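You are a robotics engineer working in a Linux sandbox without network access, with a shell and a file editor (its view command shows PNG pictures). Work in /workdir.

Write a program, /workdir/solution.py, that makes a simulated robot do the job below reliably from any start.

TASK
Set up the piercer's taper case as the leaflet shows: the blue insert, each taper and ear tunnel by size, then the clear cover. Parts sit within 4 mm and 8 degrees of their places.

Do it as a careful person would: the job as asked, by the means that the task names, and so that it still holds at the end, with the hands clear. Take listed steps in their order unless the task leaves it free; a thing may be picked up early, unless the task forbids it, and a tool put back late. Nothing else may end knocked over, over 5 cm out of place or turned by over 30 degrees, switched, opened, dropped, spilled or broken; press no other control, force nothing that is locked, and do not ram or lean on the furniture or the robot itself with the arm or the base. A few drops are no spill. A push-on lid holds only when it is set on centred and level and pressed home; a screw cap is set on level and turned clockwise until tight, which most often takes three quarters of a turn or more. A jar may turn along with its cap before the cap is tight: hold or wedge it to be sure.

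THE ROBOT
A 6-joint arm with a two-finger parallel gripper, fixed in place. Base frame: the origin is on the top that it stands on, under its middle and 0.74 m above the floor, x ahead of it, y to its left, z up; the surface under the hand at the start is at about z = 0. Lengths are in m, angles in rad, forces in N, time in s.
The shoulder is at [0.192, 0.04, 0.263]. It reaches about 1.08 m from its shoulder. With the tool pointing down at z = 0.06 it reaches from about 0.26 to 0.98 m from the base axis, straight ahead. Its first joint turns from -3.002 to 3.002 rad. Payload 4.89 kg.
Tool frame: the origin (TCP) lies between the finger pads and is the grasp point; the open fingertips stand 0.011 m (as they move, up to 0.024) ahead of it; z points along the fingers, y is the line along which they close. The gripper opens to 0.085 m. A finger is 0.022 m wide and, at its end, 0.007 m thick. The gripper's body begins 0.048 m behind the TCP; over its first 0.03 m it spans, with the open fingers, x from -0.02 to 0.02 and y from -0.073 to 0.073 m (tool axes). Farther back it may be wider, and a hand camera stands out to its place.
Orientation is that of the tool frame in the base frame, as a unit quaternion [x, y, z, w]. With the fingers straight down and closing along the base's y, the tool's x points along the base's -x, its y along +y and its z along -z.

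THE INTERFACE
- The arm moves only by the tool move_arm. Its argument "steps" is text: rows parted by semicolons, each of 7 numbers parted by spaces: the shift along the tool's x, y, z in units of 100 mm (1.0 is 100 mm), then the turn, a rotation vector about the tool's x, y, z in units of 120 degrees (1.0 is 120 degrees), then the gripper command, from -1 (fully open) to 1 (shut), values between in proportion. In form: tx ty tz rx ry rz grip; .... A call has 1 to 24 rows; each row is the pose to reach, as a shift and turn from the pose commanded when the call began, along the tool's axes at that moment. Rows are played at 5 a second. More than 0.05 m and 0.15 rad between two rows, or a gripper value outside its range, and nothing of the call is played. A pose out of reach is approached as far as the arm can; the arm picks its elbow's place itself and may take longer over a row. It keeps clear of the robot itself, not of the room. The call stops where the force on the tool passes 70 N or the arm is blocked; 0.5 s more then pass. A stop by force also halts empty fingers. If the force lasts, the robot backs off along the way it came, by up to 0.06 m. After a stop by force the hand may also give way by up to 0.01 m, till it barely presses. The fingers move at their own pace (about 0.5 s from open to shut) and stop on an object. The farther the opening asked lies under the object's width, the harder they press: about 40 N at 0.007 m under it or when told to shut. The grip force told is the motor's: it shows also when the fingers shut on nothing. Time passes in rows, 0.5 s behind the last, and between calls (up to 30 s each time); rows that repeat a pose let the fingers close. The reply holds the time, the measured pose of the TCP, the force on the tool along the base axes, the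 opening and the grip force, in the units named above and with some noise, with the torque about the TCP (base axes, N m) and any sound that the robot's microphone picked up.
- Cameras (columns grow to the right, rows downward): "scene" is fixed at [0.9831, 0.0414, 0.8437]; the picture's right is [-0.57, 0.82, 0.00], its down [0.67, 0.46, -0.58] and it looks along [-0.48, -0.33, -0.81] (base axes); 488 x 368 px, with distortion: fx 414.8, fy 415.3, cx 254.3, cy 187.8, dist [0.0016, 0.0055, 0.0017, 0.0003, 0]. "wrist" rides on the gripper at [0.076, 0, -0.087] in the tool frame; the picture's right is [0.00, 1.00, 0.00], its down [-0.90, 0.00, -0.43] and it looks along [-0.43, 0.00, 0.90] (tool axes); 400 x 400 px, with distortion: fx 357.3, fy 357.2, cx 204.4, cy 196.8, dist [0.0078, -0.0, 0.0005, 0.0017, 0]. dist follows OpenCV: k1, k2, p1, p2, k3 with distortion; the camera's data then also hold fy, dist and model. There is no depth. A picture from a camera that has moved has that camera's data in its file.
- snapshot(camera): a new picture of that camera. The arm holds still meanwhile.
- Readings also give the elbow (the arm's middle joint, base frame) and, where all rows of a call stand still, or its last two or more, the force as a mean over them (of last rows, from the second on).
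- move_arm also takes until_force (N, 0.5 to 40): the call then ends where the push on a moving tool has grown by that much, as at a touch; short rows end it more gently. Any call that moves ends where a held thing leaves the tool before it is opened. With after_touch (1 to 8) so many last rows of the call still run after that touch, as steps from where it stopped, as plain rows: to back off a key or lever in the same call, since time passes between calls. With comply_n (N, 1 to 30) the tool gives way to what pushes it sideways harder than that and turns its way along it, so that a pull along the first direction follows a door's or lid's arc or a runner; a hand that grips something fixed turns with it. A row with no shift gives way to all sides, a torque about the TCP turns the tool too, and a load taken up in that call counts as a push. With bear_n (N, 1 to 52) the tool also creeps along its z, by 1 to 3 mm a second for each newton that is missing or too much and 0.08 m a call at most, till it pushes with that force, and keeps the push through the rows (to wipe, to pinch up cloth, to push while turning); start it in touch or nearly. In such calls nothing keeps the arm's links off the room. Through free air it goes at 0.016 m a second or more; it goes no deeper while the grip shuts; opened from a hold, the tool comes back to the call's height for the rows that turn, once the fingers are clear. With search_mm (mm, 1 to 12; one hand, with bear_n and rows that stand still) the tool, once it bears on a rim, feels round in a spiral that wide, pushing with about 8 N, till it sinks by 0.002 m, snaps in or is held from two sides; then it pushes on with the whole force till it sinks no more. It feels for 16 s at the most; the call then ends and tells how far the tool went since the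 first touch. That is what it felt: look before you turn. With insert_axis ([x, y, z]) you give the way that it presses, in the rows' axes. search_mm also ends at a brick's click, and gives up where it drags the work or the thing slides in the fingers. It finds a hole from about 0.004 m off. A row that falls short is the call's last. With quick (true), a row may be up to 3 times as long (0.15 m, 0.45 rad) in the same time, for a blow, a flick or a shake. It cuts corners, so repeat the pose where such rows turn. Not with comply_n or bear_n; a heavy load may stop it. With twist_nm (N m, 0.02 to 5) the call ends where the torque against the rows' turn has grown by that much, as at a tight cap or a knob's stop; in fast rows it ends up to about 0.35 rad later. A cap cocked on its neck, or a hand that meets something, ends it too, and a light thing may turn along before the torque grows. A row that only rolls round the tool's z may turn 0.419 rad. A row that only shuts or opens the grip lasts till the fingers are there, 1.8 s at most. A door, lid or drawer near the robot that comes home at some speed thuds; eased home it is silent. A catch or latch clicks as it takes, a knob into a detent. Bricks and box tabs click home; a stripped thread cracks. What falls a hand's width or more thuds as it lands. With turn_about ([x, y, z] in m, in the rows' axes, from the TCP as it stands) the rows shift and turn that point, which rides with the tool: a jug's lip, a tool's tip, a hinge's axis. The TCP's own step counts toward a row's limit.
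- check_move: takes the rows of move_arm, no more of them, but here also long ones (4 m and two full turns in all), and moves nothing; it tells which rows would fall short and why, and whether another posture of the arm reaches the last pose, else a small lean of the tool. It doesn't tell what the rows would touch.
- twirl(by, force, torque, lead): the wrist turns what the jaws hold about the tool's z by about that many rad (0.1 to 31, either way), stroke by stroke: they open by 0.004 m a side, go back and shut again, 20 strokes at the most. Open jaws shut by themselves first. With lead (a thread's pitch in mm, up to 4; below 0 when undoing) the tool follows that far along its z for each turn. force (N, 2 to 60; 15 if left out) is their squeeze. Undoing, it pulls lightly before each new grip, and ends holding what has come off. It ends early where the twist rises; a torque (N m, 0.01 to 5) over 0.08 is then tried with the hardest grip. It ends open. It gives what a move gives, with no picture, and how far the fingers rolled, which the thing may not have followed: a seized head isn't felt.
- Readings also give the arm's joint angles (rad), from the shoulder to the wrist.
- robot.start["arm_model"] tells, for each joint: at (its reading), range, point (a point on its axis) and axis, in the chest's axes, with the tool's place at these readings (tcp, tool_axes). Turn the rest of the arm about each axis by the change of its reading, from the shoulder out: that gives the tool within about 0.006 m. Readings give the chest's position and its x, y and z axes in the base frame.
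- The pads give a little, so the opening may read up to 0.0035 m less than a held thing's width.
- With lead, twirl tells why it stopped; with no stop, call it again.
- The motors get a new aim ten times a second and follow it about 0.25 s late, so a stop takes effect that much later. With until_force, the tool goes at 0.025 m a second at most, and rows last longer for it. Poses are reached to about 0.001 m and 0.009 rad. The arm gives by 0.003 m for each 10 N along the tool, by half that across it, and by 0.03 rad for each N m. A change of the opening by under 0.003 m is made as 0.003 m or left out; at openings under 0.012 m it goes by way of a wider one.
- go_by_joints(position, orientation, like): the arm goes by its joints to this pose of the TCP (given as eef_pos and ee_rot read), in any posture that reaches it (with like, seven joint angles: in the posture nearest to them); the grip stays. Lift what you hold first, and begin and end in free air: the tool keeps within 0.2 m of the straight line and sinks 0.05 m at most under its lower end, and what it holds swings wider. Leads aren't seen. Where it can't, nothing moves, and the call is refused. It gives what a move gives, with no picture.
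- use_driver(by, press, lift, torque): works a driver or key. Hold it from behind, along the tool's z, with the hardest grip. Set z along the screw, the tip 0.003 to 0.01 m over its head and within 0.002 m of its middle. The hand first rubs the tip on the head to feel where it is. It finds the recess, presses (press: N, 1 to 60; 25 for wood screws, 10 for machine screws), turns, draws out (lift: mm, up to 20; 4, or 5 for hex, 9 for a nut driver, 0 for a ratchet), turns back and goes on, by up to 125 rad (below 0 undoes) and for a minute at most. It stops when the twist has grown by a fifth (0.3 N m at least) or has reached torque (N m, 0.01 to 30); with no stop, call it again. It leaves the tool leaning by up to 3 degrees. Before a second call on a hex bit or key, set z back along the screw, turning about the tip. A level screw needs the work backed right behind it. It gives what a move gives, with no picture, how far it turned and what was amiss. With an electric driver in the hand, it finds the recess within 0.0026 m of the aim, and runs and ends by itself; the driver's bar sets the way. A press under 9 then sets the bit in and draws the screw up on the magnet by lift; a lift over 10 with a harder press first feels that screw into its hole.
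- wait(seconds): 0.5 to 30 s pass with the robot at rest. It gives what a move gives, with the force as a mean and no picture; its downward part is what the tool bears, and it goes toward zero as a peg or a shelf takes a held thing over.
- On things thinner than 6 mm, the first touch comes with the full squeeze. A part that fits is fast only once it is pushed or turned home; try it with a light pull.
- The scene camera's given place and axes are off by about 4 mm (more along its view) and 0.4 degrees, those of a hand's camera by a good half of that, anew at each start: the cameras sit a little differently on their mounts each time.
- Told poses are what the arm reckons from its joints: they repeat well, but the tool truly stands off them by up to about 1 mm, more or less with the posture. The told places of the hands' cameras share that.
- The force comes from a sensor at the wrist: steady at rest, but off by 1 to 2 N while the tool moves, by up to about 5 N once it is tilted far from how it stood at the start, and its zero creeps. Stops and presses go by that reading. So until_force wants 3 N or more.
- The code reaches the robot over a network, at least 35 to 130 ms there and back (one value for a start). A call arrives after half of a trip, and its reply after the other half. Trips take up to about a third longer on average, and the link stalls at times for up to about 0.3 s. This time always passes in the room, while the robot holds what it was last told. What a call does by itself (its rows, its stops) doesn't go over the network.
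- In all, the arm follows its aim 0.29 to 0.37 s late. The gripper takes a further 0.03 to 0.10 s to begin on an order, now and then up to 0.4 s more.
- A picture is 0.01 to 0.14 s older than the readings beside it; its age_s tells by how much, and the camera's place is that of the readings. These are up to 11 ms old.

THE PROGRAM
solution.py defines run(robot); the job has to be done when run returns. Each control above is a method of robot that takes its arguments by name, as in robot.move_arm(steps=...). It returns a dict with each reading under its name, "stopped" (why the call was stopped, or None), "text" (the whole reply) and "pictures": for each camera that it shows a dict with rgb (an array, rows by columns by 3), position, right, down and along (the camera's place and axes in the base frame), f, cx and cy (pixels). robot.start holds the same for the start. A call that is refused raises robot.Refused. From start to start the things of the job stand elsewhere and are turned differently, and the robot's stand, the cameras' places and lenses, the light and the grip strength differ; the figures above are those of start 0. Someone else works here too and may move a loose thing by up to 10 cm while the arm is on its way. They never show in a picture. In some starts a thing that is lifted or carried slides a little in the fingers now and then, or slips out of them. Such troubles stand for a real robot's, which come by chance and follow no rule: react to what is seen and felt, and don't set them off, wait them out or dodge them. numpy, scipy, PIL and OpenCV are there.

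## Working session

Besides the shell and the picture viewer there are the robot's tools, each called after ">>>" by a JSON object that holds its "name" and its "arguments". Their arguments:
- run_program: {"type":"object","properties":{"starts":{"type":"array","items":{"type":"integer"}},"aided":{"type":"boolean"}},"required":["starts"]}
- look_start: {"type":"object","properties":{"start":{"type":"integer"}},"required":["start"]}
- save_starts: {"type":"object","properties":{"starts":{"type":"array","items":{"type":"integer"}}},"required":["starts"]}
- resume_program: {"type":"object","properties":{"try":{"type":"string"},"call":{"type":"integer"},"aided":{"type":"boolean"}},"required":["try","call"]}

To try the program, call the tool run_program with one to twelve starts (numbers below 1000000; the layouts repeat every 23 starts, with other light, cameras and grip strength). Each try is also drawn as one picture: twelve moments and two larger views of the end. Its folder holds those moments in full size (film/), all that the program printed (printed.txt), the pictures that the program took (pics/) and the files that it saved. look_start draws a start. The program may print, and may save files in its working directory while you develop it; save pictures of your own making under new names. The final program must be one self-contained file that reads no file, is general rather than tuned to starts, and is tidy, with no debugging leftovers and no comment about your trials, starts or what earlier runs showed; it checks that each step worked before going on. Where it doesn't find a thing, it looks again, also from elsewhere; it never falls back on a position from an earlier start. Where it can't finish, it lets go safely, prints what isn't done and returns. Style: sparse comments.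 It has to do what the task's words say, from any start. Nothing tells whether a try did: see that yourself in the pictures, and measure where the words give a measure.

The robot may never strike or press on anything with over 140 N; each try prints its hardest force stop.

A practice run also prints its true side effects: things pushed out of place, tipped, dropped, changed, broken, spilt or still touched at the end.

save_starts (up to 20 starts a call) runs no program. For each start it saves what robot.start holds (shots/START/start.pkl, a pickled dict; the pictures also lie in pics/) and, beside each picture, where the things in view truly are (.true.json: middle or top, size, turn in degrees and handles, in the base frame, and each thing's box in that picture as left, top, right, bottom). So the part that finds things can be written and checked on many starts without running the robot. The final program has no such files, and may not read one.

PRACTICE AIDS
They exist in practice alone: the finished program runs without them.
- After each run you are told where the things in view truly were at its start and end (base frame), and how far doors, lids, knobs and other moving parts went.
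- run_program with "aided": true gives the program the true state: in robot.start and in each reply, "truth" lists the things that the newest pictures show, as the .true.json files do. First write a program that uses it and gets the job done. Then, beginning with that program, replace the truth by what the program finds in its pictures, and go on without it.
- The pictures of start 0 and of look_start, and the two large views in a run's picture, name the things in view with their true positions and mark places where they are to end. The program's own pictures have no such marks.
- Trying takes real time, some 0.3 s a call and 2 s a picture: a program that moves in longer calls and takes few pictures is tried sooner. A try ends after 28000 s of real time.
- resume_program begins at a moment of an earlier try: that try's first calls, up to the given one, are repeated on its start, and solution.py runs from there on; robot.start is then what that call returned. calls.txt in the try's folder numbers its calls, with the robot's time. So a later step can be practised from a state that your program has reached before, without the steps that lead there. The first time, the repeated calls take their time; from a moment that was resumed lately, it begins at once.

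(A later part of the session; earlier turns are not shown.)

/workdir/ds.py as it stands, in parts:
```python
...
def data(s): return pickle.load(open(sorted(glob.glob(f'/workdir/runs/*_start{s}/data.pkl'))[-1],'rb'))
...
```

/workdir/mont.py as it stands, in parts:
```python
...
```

```bash
cd /workdir && ls && cat src/a_head.py src/b_arm.py src/dev_log.py
```

```text
base0.py
cal0.npy
ds.py
geo0.py
geo1.py
geo2.py
mont.py
pics
pk.py
rect.py
runs
shots
show.py
solution.py
src
start0
tab.py
v
"""Sets up the taper case: the insert, six tapers, six ear tunnels, then the cover."""
import copy
from collections import namedtuple

import cv2
import numpy as np
from scipy.spatial.transform import Rotation

MM = 1e-3
UP = np.array([0.0, 0.0, 1.0])


class Trouble(Exception):
    """A step did not work."""


def rot(vector):
    return cv2.Rodrigues(np.asarray(vector, float))[0]


def rotvec(matrix):
    return Rotation.from_matrix(matrix).as_rotvec()


def spin(yaw):
    return rot([0.0, 0.0, yaw])


def unit(v):
    return v / (np.linalg.norm(v, axis=-1, keepdims=True) + 1e-12)


def wrap(angle):
    return (angle + np.pi) % (2 * np.pi) - np.pi


def heading(v):
    return np.arctan2(v[1], v[0])


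def grid(*axes):
    return np.stack(np.meshgrid(*axes, indexing="ij"), -1).reshape(-1, len(axes))


class Frame(namedtuple("Frame", "p R")):
    def __call__(self, points):
        return np.asarray(points) @ self.R.T + self.p

    def __matmul__(self, other):
        return Frame(self(other.p), self.R @ other.R)

    def inv(self):
        return Frame(-self.R.T @ self.p, self.R.T)

    def moved(self, shift, turn=(0.0, 0.0, 0.0)):
        return Frame(self.p + shift, rot(turn) @ self.R)


class Pose(namedtuple("Pose", "p yaw lean")):
    """A tool pose with level jaws. The fingers point away from the camera's side along yaw,
    lean tips them that way, and yaw is not wrapped: it tells how far the wrist is wound."""

    @property
    def frame(self):
        return Frame(self.p, spin(self.yaw) @ rot([0.0, np.pi - self.lean, 0.0]))

    def shifted(self, shift):
        return self._replace(p=self.p + shift)

    def raised(self, z):
        return self._replace(p=np.r_[self.p[:2], max(z, self.p[2])])

    def toward(self, other, share):
        return Pose(*(a + share * (b - a) for a, b in zip(self, other)))


# ---------------------------------------------------------------- the arm

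FULL_OPENING = 0.085


def fingertip(opening):
    """How far the fingertips stand ahead of the TCP."""
    return np.sqrt(0.0572 ** 2 - (opening / 2 - 0.0058) ** 2) - 0.0332


def hand_boxes(opening):
    """The hand as boxes (low corner, high corner) in the tool frame; the pads come first."""
    y, tip = opening / 2 / MM, fingertip(opening) / MM
    knuckle = 59 + 14 * opening / FULL_OPENING
    finger = [(11, y, y + 7.5, tip - 38, tip), (8, y + 7, y + 15, tip - 38, tip - 13),
              (13, y + 3, y + 22, tip - 46, tip - 36), (20, y + 1, y + 31, tip - 60, tip - 44),
              (20, min(y, 12), (y + 31 + knuckle) / 2, -52, tip - 56), (20, 0, knuckle, -95, -48)]
    boxes = [((-x, min(s * a, s * b), top), (x, max(s * a, s * b), end))
             for x, a, b, top, end in finger for s in (1, -1)]
    boxes += [((-40, -42, -190), (40, 42, -78)), ((40, -24, -135), (105, 24, -76))]
    return np.array(boxes) * MM


def between(path, stride, turn):
    poses = []
    for a, b in zip(path, path[1:]):
        n = max(np.linalg.norm(b.p - a.p) / stride, np.hypot(b.yaw - a.yaw, b.lean - a.lean) / turn)
        n = max(1, int(np.ceil(n)))
        poses += [a.toward(b, k / n) for k in range(1, n + 1)]
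    return poses


class Kinematics:
    ELBOW_RANGE = (0.30, 2.74)

    def __init__(self, start):
        model = start["arm_model"]
        self.joints = [i for i, axis in enumerate(model["axis"]) if np.any(axis)]
        chest = Frame(np.array(start["chest position"]), np.array(start["chest axes"]).T)
        self.at = np.array(model["at"])[self.joints]
        self.axes = unit(np.array(model["axis"])[self.joints] @ chest.R.T)
        self.points = chest(np.array(model["point"])[self.joints])
        self.tool = chest @ Frame(np.array(model["tcp"]), np.array(model["tool_axes"]).T)
        self.limits = np.array(model["range"])[self.joints] + [0.04, -0.04]
        self.limits[2] = self.ELBOW_RANGE
        self.seed = self.at + 0.0
        self.seed[1:5] = [0.5, 1.9, 2.4, np.pi / 2]

    def forward(self, q):
        R, t = np.tile(np.eye(3), (len(q), 1, 1)), np.zeros((len(q), 3))
        points, axes = [], []
        for axis, point, angle in zip(self.axes, self.points, (q - self.at).T):
            points.append(R @ point + t)
            axes.append(R @ axis)
            R = R @ Rotation.from_rotvec(np.outer(angle, axis)).as_matrix()
            t = points[-1] - R @ point
        return R @ self.tool.p + t, R @ self.tool.R, np.stack(points, 1), np.stack(axes, 1)

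    def solve(self, poses):
        """For each pose: whether it is in reach, and the joints' points and axes there."""
        p = np.array([pose.p for pose in poses])
        R = np.array([pose.frame.R for pose in poses])
        wrist = p - 0.24 * R[:, :, 2]
        q = np.tile(self.seed, (len(p), 1))
        q[:, 0] = heading(wrist.T) - np.arcsin(0.13 / np.maximum(np.hypot(*wrist.T[:2]), 0.15))
        q[:, 5] = q[:, 0] - [pose.yaw for pose in poses]
        for _ in range(14):
            tcp, axes_now, points, axes = self.forward(q)
            error = np.c_[p - tcp, 0.3 * rotvec(R @ axes_now.transpose(0, 2, 1))]
            J = np.concatenate([np.cross(axes, tcp[:, None] - points), 0.3 * axes], 2)
            step = np.linalg.solve(J @ J.transpose(0, 2, 1) + 1e-4 * np.eye(6), J @ error[..., None])[..., 0]
            q += step / np.maximum(1.0, np.abs(step).max(1, keepdims=True) / 0.5)
        ok = (np.linalg.norm(error, axis=1) < MM) & (np.abs(np.sin(q[:, 4])) > 0.3)
        return ok & np.all((q > self.limits[:, 0]) & (q < self.limits[:, 1]), 1), points, axes


class Arm:
    def __init__(self, robot):
        self.robot = robot
        self.kinematics = Kinematics(robot.start)
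        self.opening = robot.start["width"]
        self.read(robot.start)

    def read(self, reading):
        self.reading, self.width = reading, reading["width"]
        self.tool = Frame(np.array(reading["eef_pos"]), Rotation.from_quat(reading["ee_rot"]).as_matrix())

    @property
    def pose(self):
        p, R = self.tool
        joints = self.reading["joint angles"]
        wound = joints[0] - joints[-1]
        yaw = wound + wrap(heading(R[:, 1]) - np.pi / 2 - wound)
        return Pose(p, yaw, np.arctan2(R[:, 2] @ spin(yaw)[:, 0], -R[2, 2]))

    def play(self, frames, **options):
        """Plays up to 24 rows; gives why they were not all reached, or None."""
        grip = np.clip(1 - 2 * self.opening / FULL_OPENING, -1, 1)
        rows = [self.tool.inv() @ frame for frame in frames]
        steps = ";".join(" ".join(f"{v:.6f}" for v in np.r_[row.p * 10, rotvec(row.R) / np.radians(120), grip])
                         for row in rows)
        self.read(self.robot.move_arm(steps=steps, **options))
        return self.reading["stopped"] or ("out of reach" if "out of reach" in self.reading["text"] else None)

    def move(self, *path, stride=0.044, turn=0.135):
        rows = [pose.frame for pose in between([self.pose, *path], stride, turn)]
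        for i in range(0, len(rows), 23):
            batch = rows[i:i + 23]
            why = self.play(batch + batch[-1:])
            if why:
                raise Trouble(why)

    def feel(self, pose, force, stride=0.002):
        """Goes toward a pose and tells whether it touched something on the way."""
        stride = max(stride, np.linalg.norm(pose.p - self.tool.p) / 22)
        rows = [row.frame for row in between([self.pose, pose], stride, 0.135)]
        return self.play(rows + rows[-1:], until_force=force) is not None

    def set_opening(self, opening):
        self.opening = opening
        self.play([self.tool] * 3)


import pickle, time as _time
_LOG = open('log.txt', 'w')
def log(*a):
    print(*a, file=_LOG, flush=True)
np.set_printoptions(precision=1, suppress=True, linewidth=200)
```

```bash
cd /workdir && cat src/x_collect.py && cat ds.py show.py mont.py rect.py && ls runs runs/008_start46 && grep -c unreach runs/008_*/log.txt
```

```text
CAM = np.array([0.0757, 0, -0.0864]); ALONG = np.array([-0.43, 0, 0.903])
def run(robot):
    a = Arm(robot); shots = []; truth = {}
    def note(r):
        for t in r.get('truth', []):
            truth[t['name'] + (str(round(t['size'][0] * 1000)) if t['name'] in ('taper', 'ear tunnel') else str(round(t['centre'][0], 1)) if t['name'] == 'twine reel' else '')] = t
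    note(robot.start)
    def snap(tag):
        r = robot.snapshot(camera='wrist'); note(r)
        shots.append(dict(tag=tag, pic=r['pictures']['wrist'], reading={k: v for k, v in a.reading.items() if k not in ('pictures', 'truth')}, truth=dict(truth)))
    def go(pose, tag, z=0.22):
        if not a.kinematics.solve([pose, pose.raised(z)])[0].all():
            log('unreachable', tag, pose); return False
        try:
            a.move(a.pose.raised(z), pose.raised(z), pose)
        except Trouble as e:
            log('trouble', tag, pose, a.reading['text']); return False
        log(tag, (a.tool.p - pose.p) * 1e3, a.reading['joint angles']); snap(tag); return True
    def aim(tgt, yaw, up, back):
        eye = np.array(tgt) + [0, 0, up] - spin(yaw) @ [back, 0, 0]
        return Pose(eye - Pose(np.zeros(3), yaw, 0).frame(CAM), yaw, 0)
    a.move(a.pose.raised(0.32))
    S=[(x,-0.27,-np.pi/2,-0.15) for x in (0.22,0.38,0.54,0.70,0.85)]+[(0.87,-0.27,0,-0.05),(0.89,-0.07,0,-0.05)]+[(x,-0.07,-np.pi/2,-0.15) for x in (0.86,0.72,0.58,0.44,0.30)]
    for x, y, yaw, lean in S:
        go(Pose(np.array([x, y, 0.31 if x<0.86 else 0.28]), yaw, lean), 'survey', 0.28)
    def az(p): return heading(p) - 0.3
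    for name in ('ear tunnel24', 'taper case', 'taper insert', 'taper22', 'taper12', 'case cover'):
        if name not in truth: log('no', name); continue
        c = np.array(truth[name]['centre']); c[2] = 0
        if name == 'taper case':
            for dy, z in ((-2.4, 0.15), (-0.8, 0.15), (0.8, 0.15), (2.4, 0.15), (2.4, 0.09)): go(Pose(c + [0, 0, z], az(c) + dy, 0.), name, 0.15 if dy > -2 else 0.22)
        elif name == 'taper insert':
            go(aim(c, -np.pi / 2, 0.27, 0.1), name)
        elif name == 'case cover':
            y0 = np.radians(truth[name]['yaw']); y0 = az(c) + wrap(2 * (y0 - az(c))) / 2
            go(aim(c, y0, 0.40, 0.03), name); go(aim(c, y0, 0.25, 0.076), name); go(aim(c, -np.pi / 2, 0.33, 0.13), name)
        elif name.startswith('taper'):
            go(aim(c, az(c), 0.26, 0.04), name) or go(aim(c, az(c), 0.26, 0.12), name); go(aim(c, az(c) - 0.7, 0.22, 0.15), name)
        else:
            go(aim(c, -np.pi / 2, 0.21, 0.02), name); go(aim(c, -np.pi / 2, 0.19, 0.09), name)
    for name, t in list(truth.items()):
        if name.startswith('ear') and t['tilt'] > 5 and name != 'ear tunnel24':
            c = np.array(t['centre']); c[2] = 0
            go(aim(c, -np.pi / 2, 0.24, 0.02), name); go(aim(c, -np.pi / 2 + 0.5, 0.22, 0.1), name)
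    pickle.dump(dict(shots=shots, truth=truth, start={k: v for k, v in robot.start.items()}), open('data.pkl', 'wb'))
import pickle,sys,cv2,glob
from mont import mont
def data(s): return pickle.load(open(sorted(glob.glob(f'/workdir/runs/*_start{s}/data.pkl'))[-1],'rb'))
if __name__=='__main__':
    d=data(sys.argv[1]); mont([s['pic']['rgb'] for s in d['shots']][:20],5,'v/a.png')
    for k,t in d['truth'].items():
        if k[:3] not in ('ear','tap'): print(k,t)
import pickle,sys,cv2,glob
from mont import mont
d=pickle.load(open(sys.argv[1]+'/data.pkl','rb')); f=float(sys.argv[2]); cols=int(sys.argv[3]); ims=[]
for t in sys.argv[4:]:
    s=d['shots'][int(t)] if t.lstrip('-').isdigit() else [s for s in d['shots'] if s['tag']==t][0]
    im=cv2.resize(s['pic']['rgb'],None,fx=f,fy=f,interpolation=cv2.INTER_CUBIC); cv2.putText(im,t,(5,15),0,0.5,(255,255,0)); ims.append(im)
mont(ims,cols,'v/a.png')
import pickle,sys,numpy as np,cv2
def mont(ims,cols,path):
    h=max(i.shape[0] for i in ims); w=max(i.shape[1] for i in ims)
    rows=(len(ims)+cols-1)//cols
    M=np.zeros((rows*h,cols*w,3),np.uint8)
    for k,i in enumerate(ims):
        M[k//cols*h:k//cols*h+i.shape[0],k%cols*w:k%cols*w+i.shape[1]]=i
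    cv2.imwrite(path,M[:,:,::-1])
if __name__=='__main__':
    ims=[pickle.load(open(f'shots/{s}/start.pkl','rb'))['pictures']['scene']['rgb'] for s in range(23)]
    mont(ims[:12],4,'v/a.png'); mont(ims[12:],4,'v/b.png')
    cv2.imwrite('v/s1.png',cv2.resize(ims[1],None,fx=3,fy=3,interpolation=cv2.INTER_CUBIC)[:,:,::-1])
import pickle,sys,cv2,numpy as np
def proj(c,P):
    P=np.asarray(P,float)-c['position']
    z=P@c['along']; x=P@c['right']/z; y=P@c['down']/z
    k1,k2,p1,p2,k3=c['dist']; r2=x*x+y*y; k=1+k1*r2+k2*r2*r2+k3*r2**3
    xd=x*k+2*p1*x*y+p2*(r2+2*x*x); yd=y*k+p1*(r2+2*y*y)+2*p2*x*y
    return np.stack([c['f']*xd+c['cx'],c['fy']*yd+c['cy']],-1)
def load(d,n): return list(pickle.load(open(f'{d}/{n}.pkl','rb'))['pictures'].values())[0]
def rect(c,ctr,yaw,z,w,h,res,grid=0.01):
    u=(np.arange(int(w/res))+0.5)*res-w/2; v=h/2-(np.arange(int(h/res))+0.5)*res
    U,V=np.meshgrid(u,v); cs,sn=np.cos(yaw),np.sin(yaw)
    P=np.stack([ctr[0]+cs*U-sn*V,ctr[1]+sn*U+cs*V,0*U+z],-1)
    m=proj(c,P).astype(np.float32)
    im=cv2.remap(c['rgb'],m[...,0],m[...,1],cv2.INTER_CUBIC)
    if grid:
        o=im.copy()
        for k in range(-30,31):
            x=int(round((k*grid+w/2)/res-0.5)); y=int(round((h/2-k*grid)/res-0.5))
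            col=(255,0,0) if k%5==0 else (0,255,0)
            cv2.line(o,(x,0),(x,9999),col,1); cv2.line(o,(0,y),(9999,y),col,1)
        im=cv2.addWeighted(im,0.8,o,0.2,0)
    return im
if __name__=='__main__':
    from mont import mont
    d='runs/004_start0'
    ims=[rect(load(d,n),(0.568,-0.205),np.radians(174),0.014,0.26,0.13,0.00027) for n in ('case','case1','case2','ins','steel')]
    ims+=[rect(load(d,n),(0.553,-0.331),np.radians(173),0.015,0.26,0.13,0.00027) for n in ('ins',)]
    mont(ims,2,'v/a.png')
    print(load(d,'case'))
runs:
002_start1
004_start0
005_start0
006_start24
006_start27
006_start32
007_start0
008_start46
008_start47
008_start50
008_start51
008_start55
008_start58
008_start61
008_start62
008_start64
008_start66

runs/008_start46:
calls.txt
data.pkl
film
film.png
log.txt
pics
printed.txt
solution.py
runs/008_start46/log.txt:0
runs/008_start47/log.txt:0
runs/008_start50/log.txt:1
runs/008_start51/log.txt:0
runs/008_start55/log.txt:0
runs/008_start58/log.txt:2
runs/008_start61/log.txt:1
runs/008_start62/log.txt:0
runs/008_start64/log.txt:2
runs/008_start66/log.txt:2
```

```bash
cd /workdir && grep -h -E "unreach|trouble|^no " runs/008_*/log.txt; python3 ds.py 47; cat geo0.py
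```

```text
unreachable taper12 Pose(p=array([ 1. , -0.1,  0.2]), yaw=np.float64(-0.419091885249166), lean=0)
unreachable ear tunnel24 Pose(p=array([ 0.3, -0.1,  0.1]), yaw=-1.5707963267948966, lean=0)
unreachable ear tunnel24 Pose(p=array([ 0.3, -0.1,  0.1]), yaw=-1.5707963267948966, lean=0)
unreachable taper12 Pose(p=array([ 1. , -0.2,  0.2]), yaw=np.float64(-0.50110688301615), lean=0)
unreachable taper22 Pose(p=array([ 1. , -0.1,  0.2]), yaw=np.float64(-0.4203656540080045), lean=0)
unreachable taper12 Pose(p=array([ 1. , -0.2,  0.2]), yaw=np.float64(-0.5219193267158866), lean=0)
unreachable ear tunnel24 Pose(p=array([ 0.3, -0.2,  0.1]), yaw=-1.5707963267948966, lean=0)
unreachable ear tunnel18 Pose(p=array([ 0.2, -0.2,  0.1]), yaw=-1.0707963267948966, lean=0)
case cover {'name': 'case cover', 'centre': [0.332, -0.328, 0.058], 'size': [0.233, 0.107, 0.116], 'yaw': 166.0, 'tilt': 0, 'foot_top_z': [0.0, 0.116]}
drying rack {'name': 'drying rack', 'centre': [0.813, -0.169, 0.009], 'size': [0.172, 0.116, 0.017], 'yaw': -179.0, 'tilt': 0, 'foot_top_z': [0.0, 0.017]}
drip board {'name': 'drip board', 'centre': [0.332, -0.144, 0.003], 'size': [0.16, 0.104, 0.006], 'yaw': -160.0, 'tilt': 0, 'foot_top_z': [0.0, 0.006]}
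leaflet {'name': 'leaflet', 'centre': [0.721, -0.467, 0.133], 'size': [0.42, 0.193, 0.265], 'yaw': 178.0, 'tilt': 0, 'foot_top_z': [0.0, 0.265]}
twine reel0.2 {'name': 'twine reel', 'centre': [0.24, -0.51, 0.03], 'size': [0.072, 0.072, 0.06], 'yaw': 130.0, 'tilt': 0, 'foot_top_z': [0.0, 0.06]}
import pickle,sys,cv2,numpy as np
from scipy.spatial.transform import Rotation as Rot
from scipy.optimize import least_squares
from rect import *
def corr(c,e):
    A=np.stack([c['right'],c['down'],c['along']],1); A=Rot.from_matrix(A).as_matrix()
    B=A@Rot.from_rotvec(e[3:]).as_matrix()
    return dict(c,position=c['position']+A@e[:3],right=B[:,0],down=B[:,1],along=B[:,2])
def circ(x,y,z,r,n=32):
    a=np.arange(n)*2*np.pi/n
    return np.c_[x+r*np.cos(a),y+r*np.sin(a),z+0*a],np.c_[np.cos(a),np.sin(a),0*a]
def line(p,q,nrm,n):
    t=(np.arange(n)+.5)/n
    return np.outer(1-t,p)+np.outer(t,q),np.tile(nrm,(n,1))
def place(pose,P,vec=False):
    R=Rot.from_euler('z',pose[2]).as_matrix()
    return P@R.T+(0 if vec else np.r_[pose[:2],0])
def edges(ch,uv,n,rad):
    s=np.arange(-rad-1,rad+1.01,0.25)
    m=(uv[:,None]+s[None,:,None]*n[:,None]).astype(np.float32)
    pr=cv2.remap(ch,m[...,0].copy(),m[...,1].copy(),cv2.INTER_CUBIC)
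    g=pr[:,8:]-pr[:,:-8]; s=s[4:-4]
    k=g.argmax(1); i=np.arange(len(k)); top=g[i,k]
    w=np.clip(g-0.6*top[:,None],0,None)*(abs(s[None]-s[k][:,None])<2)
    return (w*s).sum(1)/(w.sum(1)+1e-9),top
cams=[load('runs/005_start0',f'cal{i}') for i in range(9)]+[load('runs/004_start0',n) for n in ('case','case1','case2','ins','steel')]
def model(x):
    ins,case=x[6:9],x[9:12]; hx=x[12:18]; hr=x[18:24]; px=x[24:30]; pr=x[30:36]; pz=x[36]
    out=[]
    for i in range(6):
        P,N=circ(hx[i],0,0.015,hr[i]); out.append((place(ins,P),place(ins,N,1),0))
    for i in range(6):
        P,N=circ(px[i],-0.024,pz,pr[i]); out.append((place(case,P),place(case,N,1),1))
    return out
x0=np.r_[np.zeros(6),0.5535,-0.331,np.radians(173.2),0.568,-0.205,np.radians(174.2),np.array([-88.4,-56.3,-22.3,13.1,49.3,86.3])/1e3,(np.arange(6)+5.6)/1e3,np.array([-88.4,-56.3,-22.3,13.1,49.3,86.3])/1e3,(np.arange(6)+2.4)/1e3,0.015]
x=x0.copy()
for rad in (5,3,2,1.5):
    obs=[]
    for ci,c in enumerate(cams):
        f=cv2.GaussianBlur(c['rgb'].astype(np.float32),(0,0),0.6); cc=corr(c,x[:6])
        dark=cv2.dilate((cv2.blur(f.max(2),(9,9))<45).astype(np.uint8),np.ones((9,9))); dark[:250]=0
        for mi,(P,N,k) in enumerate(model(x)):
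            uv=proj(cc,P); T=np.cross(N,[0,0,1]); t=proj(cc,P+1e-4*T)-uv; n=np.c_[t[:,1],-t[:,0]]; n/=np.linalg.norm(n,axis=1)[:,None]
            n*=np.sign(((proj(cc,P+1e-4*N)-uv)*n).sum(1))[:,None]
            if uv.min()<8 or uv.max()>392: continue
            if (uv[:,1].max()>252) and (abs(uv[:,0]-204).max()>115): continue
            ch=f[...,2].copy() if k==0 else -(f[...,0]*1.5-f[...,2]*.5)
            d,g=edges(ch,uv,n,rad); ok=g>8
            if ok.sum()>15: obs.append((ci,mi,ok,(uv+d[:,None]*n)[ok],n[ok]))
    def res(x,split=False):
        M=model(x); C=[corr(c,x[:6]) for c in cams]
        r=[((proj(C[ci],M[mi][0][ok])-q)*n).sum(1) for ci,mi,ok,q,n in obs]
        if split: return r
        return np.concatenate(r+[(x[12:18].mean()-x0[12:18].mean())[None]*1e5,(x[24:30].mean()-x0[24:30].mean())[None]*1e5])
    x=least_squares(res,x,loss='soft_l1',f_scale=0.4,x_scale=1e-3).x
    print(rad,len(obs),np.std(res(x)))
np.set_printoptions(precision=2,suppress=True)
print('cal',x[:6]*1e3);print(x[6:8]*1e3,np.degrees(x[8]),x[9:11]*1e3,np.degrees(x[11]));print((x[12:36]*1e3).reshape(4,6),x[36])
r=res(x,True)
for ci in range(len(cams)):
    rr=[(a,o[4]) for a,o in zip(r,obs) if o[0]==ci]
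    if rr:
        a=np.concatenate([q[0] for q in rr]);n=np.concatenate([q[1] for q in rr]); print(ci,len(rr),np.linalg.lstsq(n,a,rcond=None)[0],a.std())
np.save('cal0.npy',x)
```

View /workdir/v/a.png

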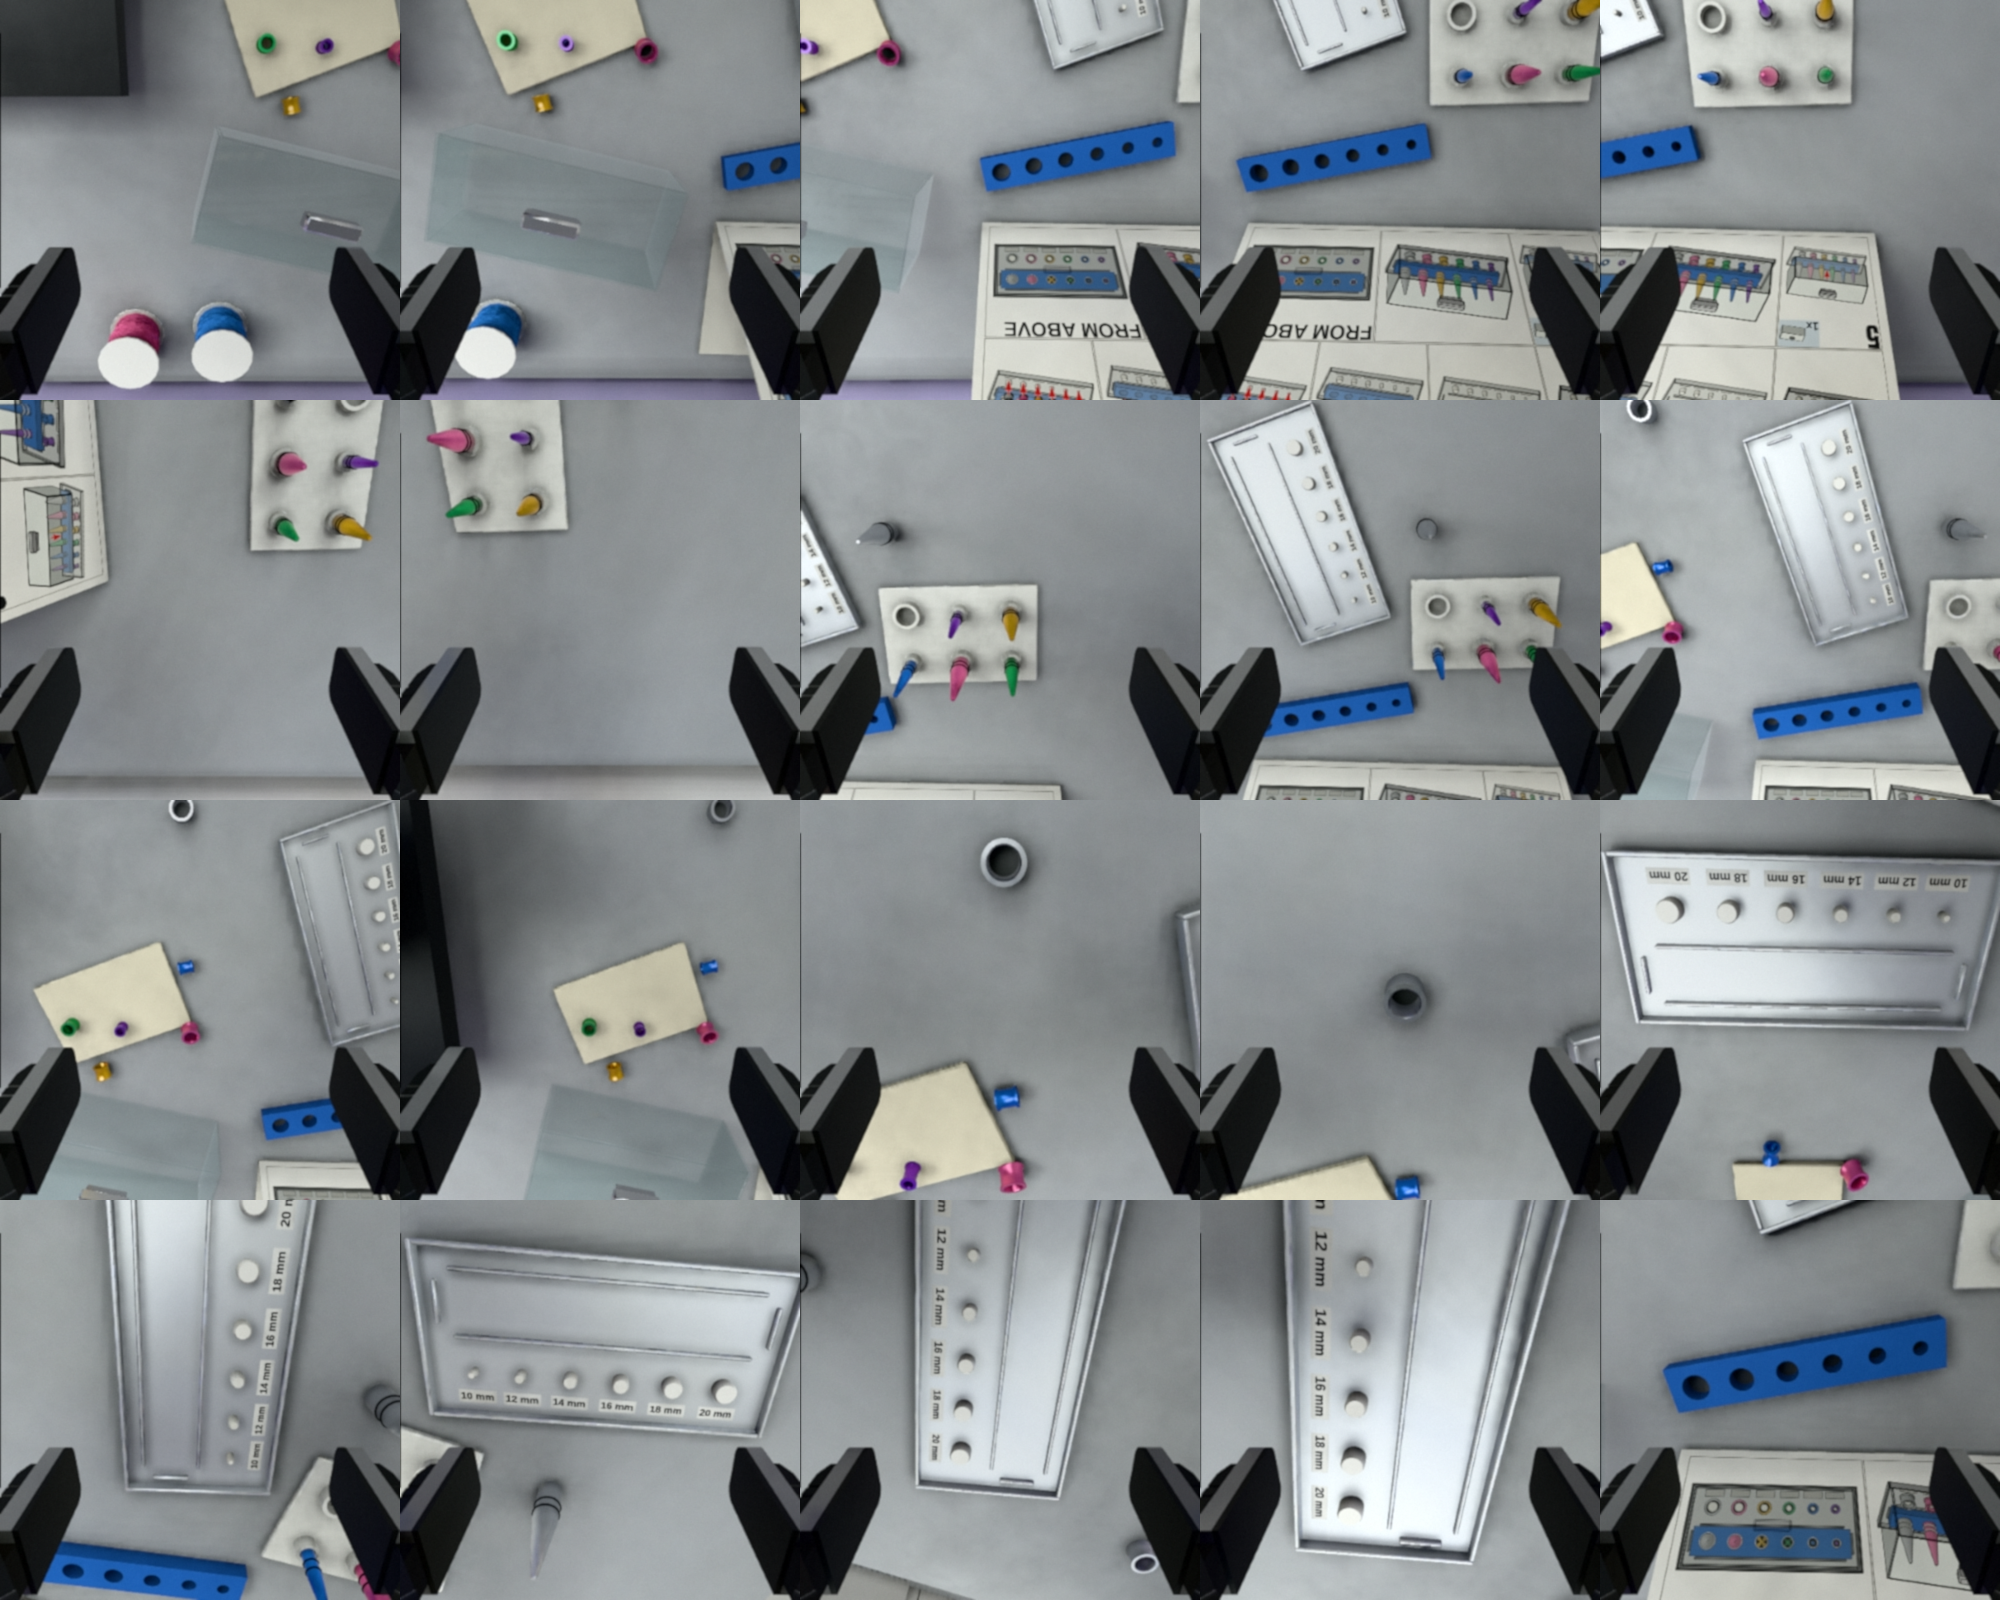

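```bash
cd /workdir && cat > t1.py <<'E'
from ds import *
ims=[]
for s in (46,47,50,51,55,58,61,62,64,66):
    d=data(s); sh=d['shots']
    c=[x for x in sh if x['tag']=='case cover']
    ims+=[c[0]['pic']['rgb'],[x for x in sh if x['tag']=='taper case'][0]['pic']['rgb']]
mont(ims,5,'v/a.png')
E
python3 t1.py; cat tab.py; python3 tab.py | head -60
```

```text
import json,pickle,sys
for s in map(int,sys.argv[1:]):
    st=pickle.load(open(f'shots/{s}/start.pkl','rb'))
    T={}
    for c in ('scene','wrist'):
        for t in json.load(open(f'shots/{s}/pics/000_{c}.true.json'))['things']:
            T[(t['name'],tuple(t['centre']))]=t
    print('start',s,st['eef_pos'],st['ee_rot'],'cam',st['pictures']['scene']['position'])
    o=''
    for t in T.values():
        if t['name']=='twine reel': continue
        n={'taper case':'CASE','taper insert':'INS','taper':'T','ear tunnel':'e','case cover':'COV'}.get(t['name'],t['name'])
        if n in 'Te': n+=str(round(t['size'][0]*1000))
        o+=f" {n}({t['centre'][0]*1000:.0f},{t['centre'][1]*1000:.0f},{t['centre'][2]*1000:.0f}" + (f" y{t['yaw']:.0f}" if n[0] not in 'Te' or t['tilt'] else '') + (f" TILT{t['tilt']}" if t['tilt'] else '')+')'
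    print(o)
```

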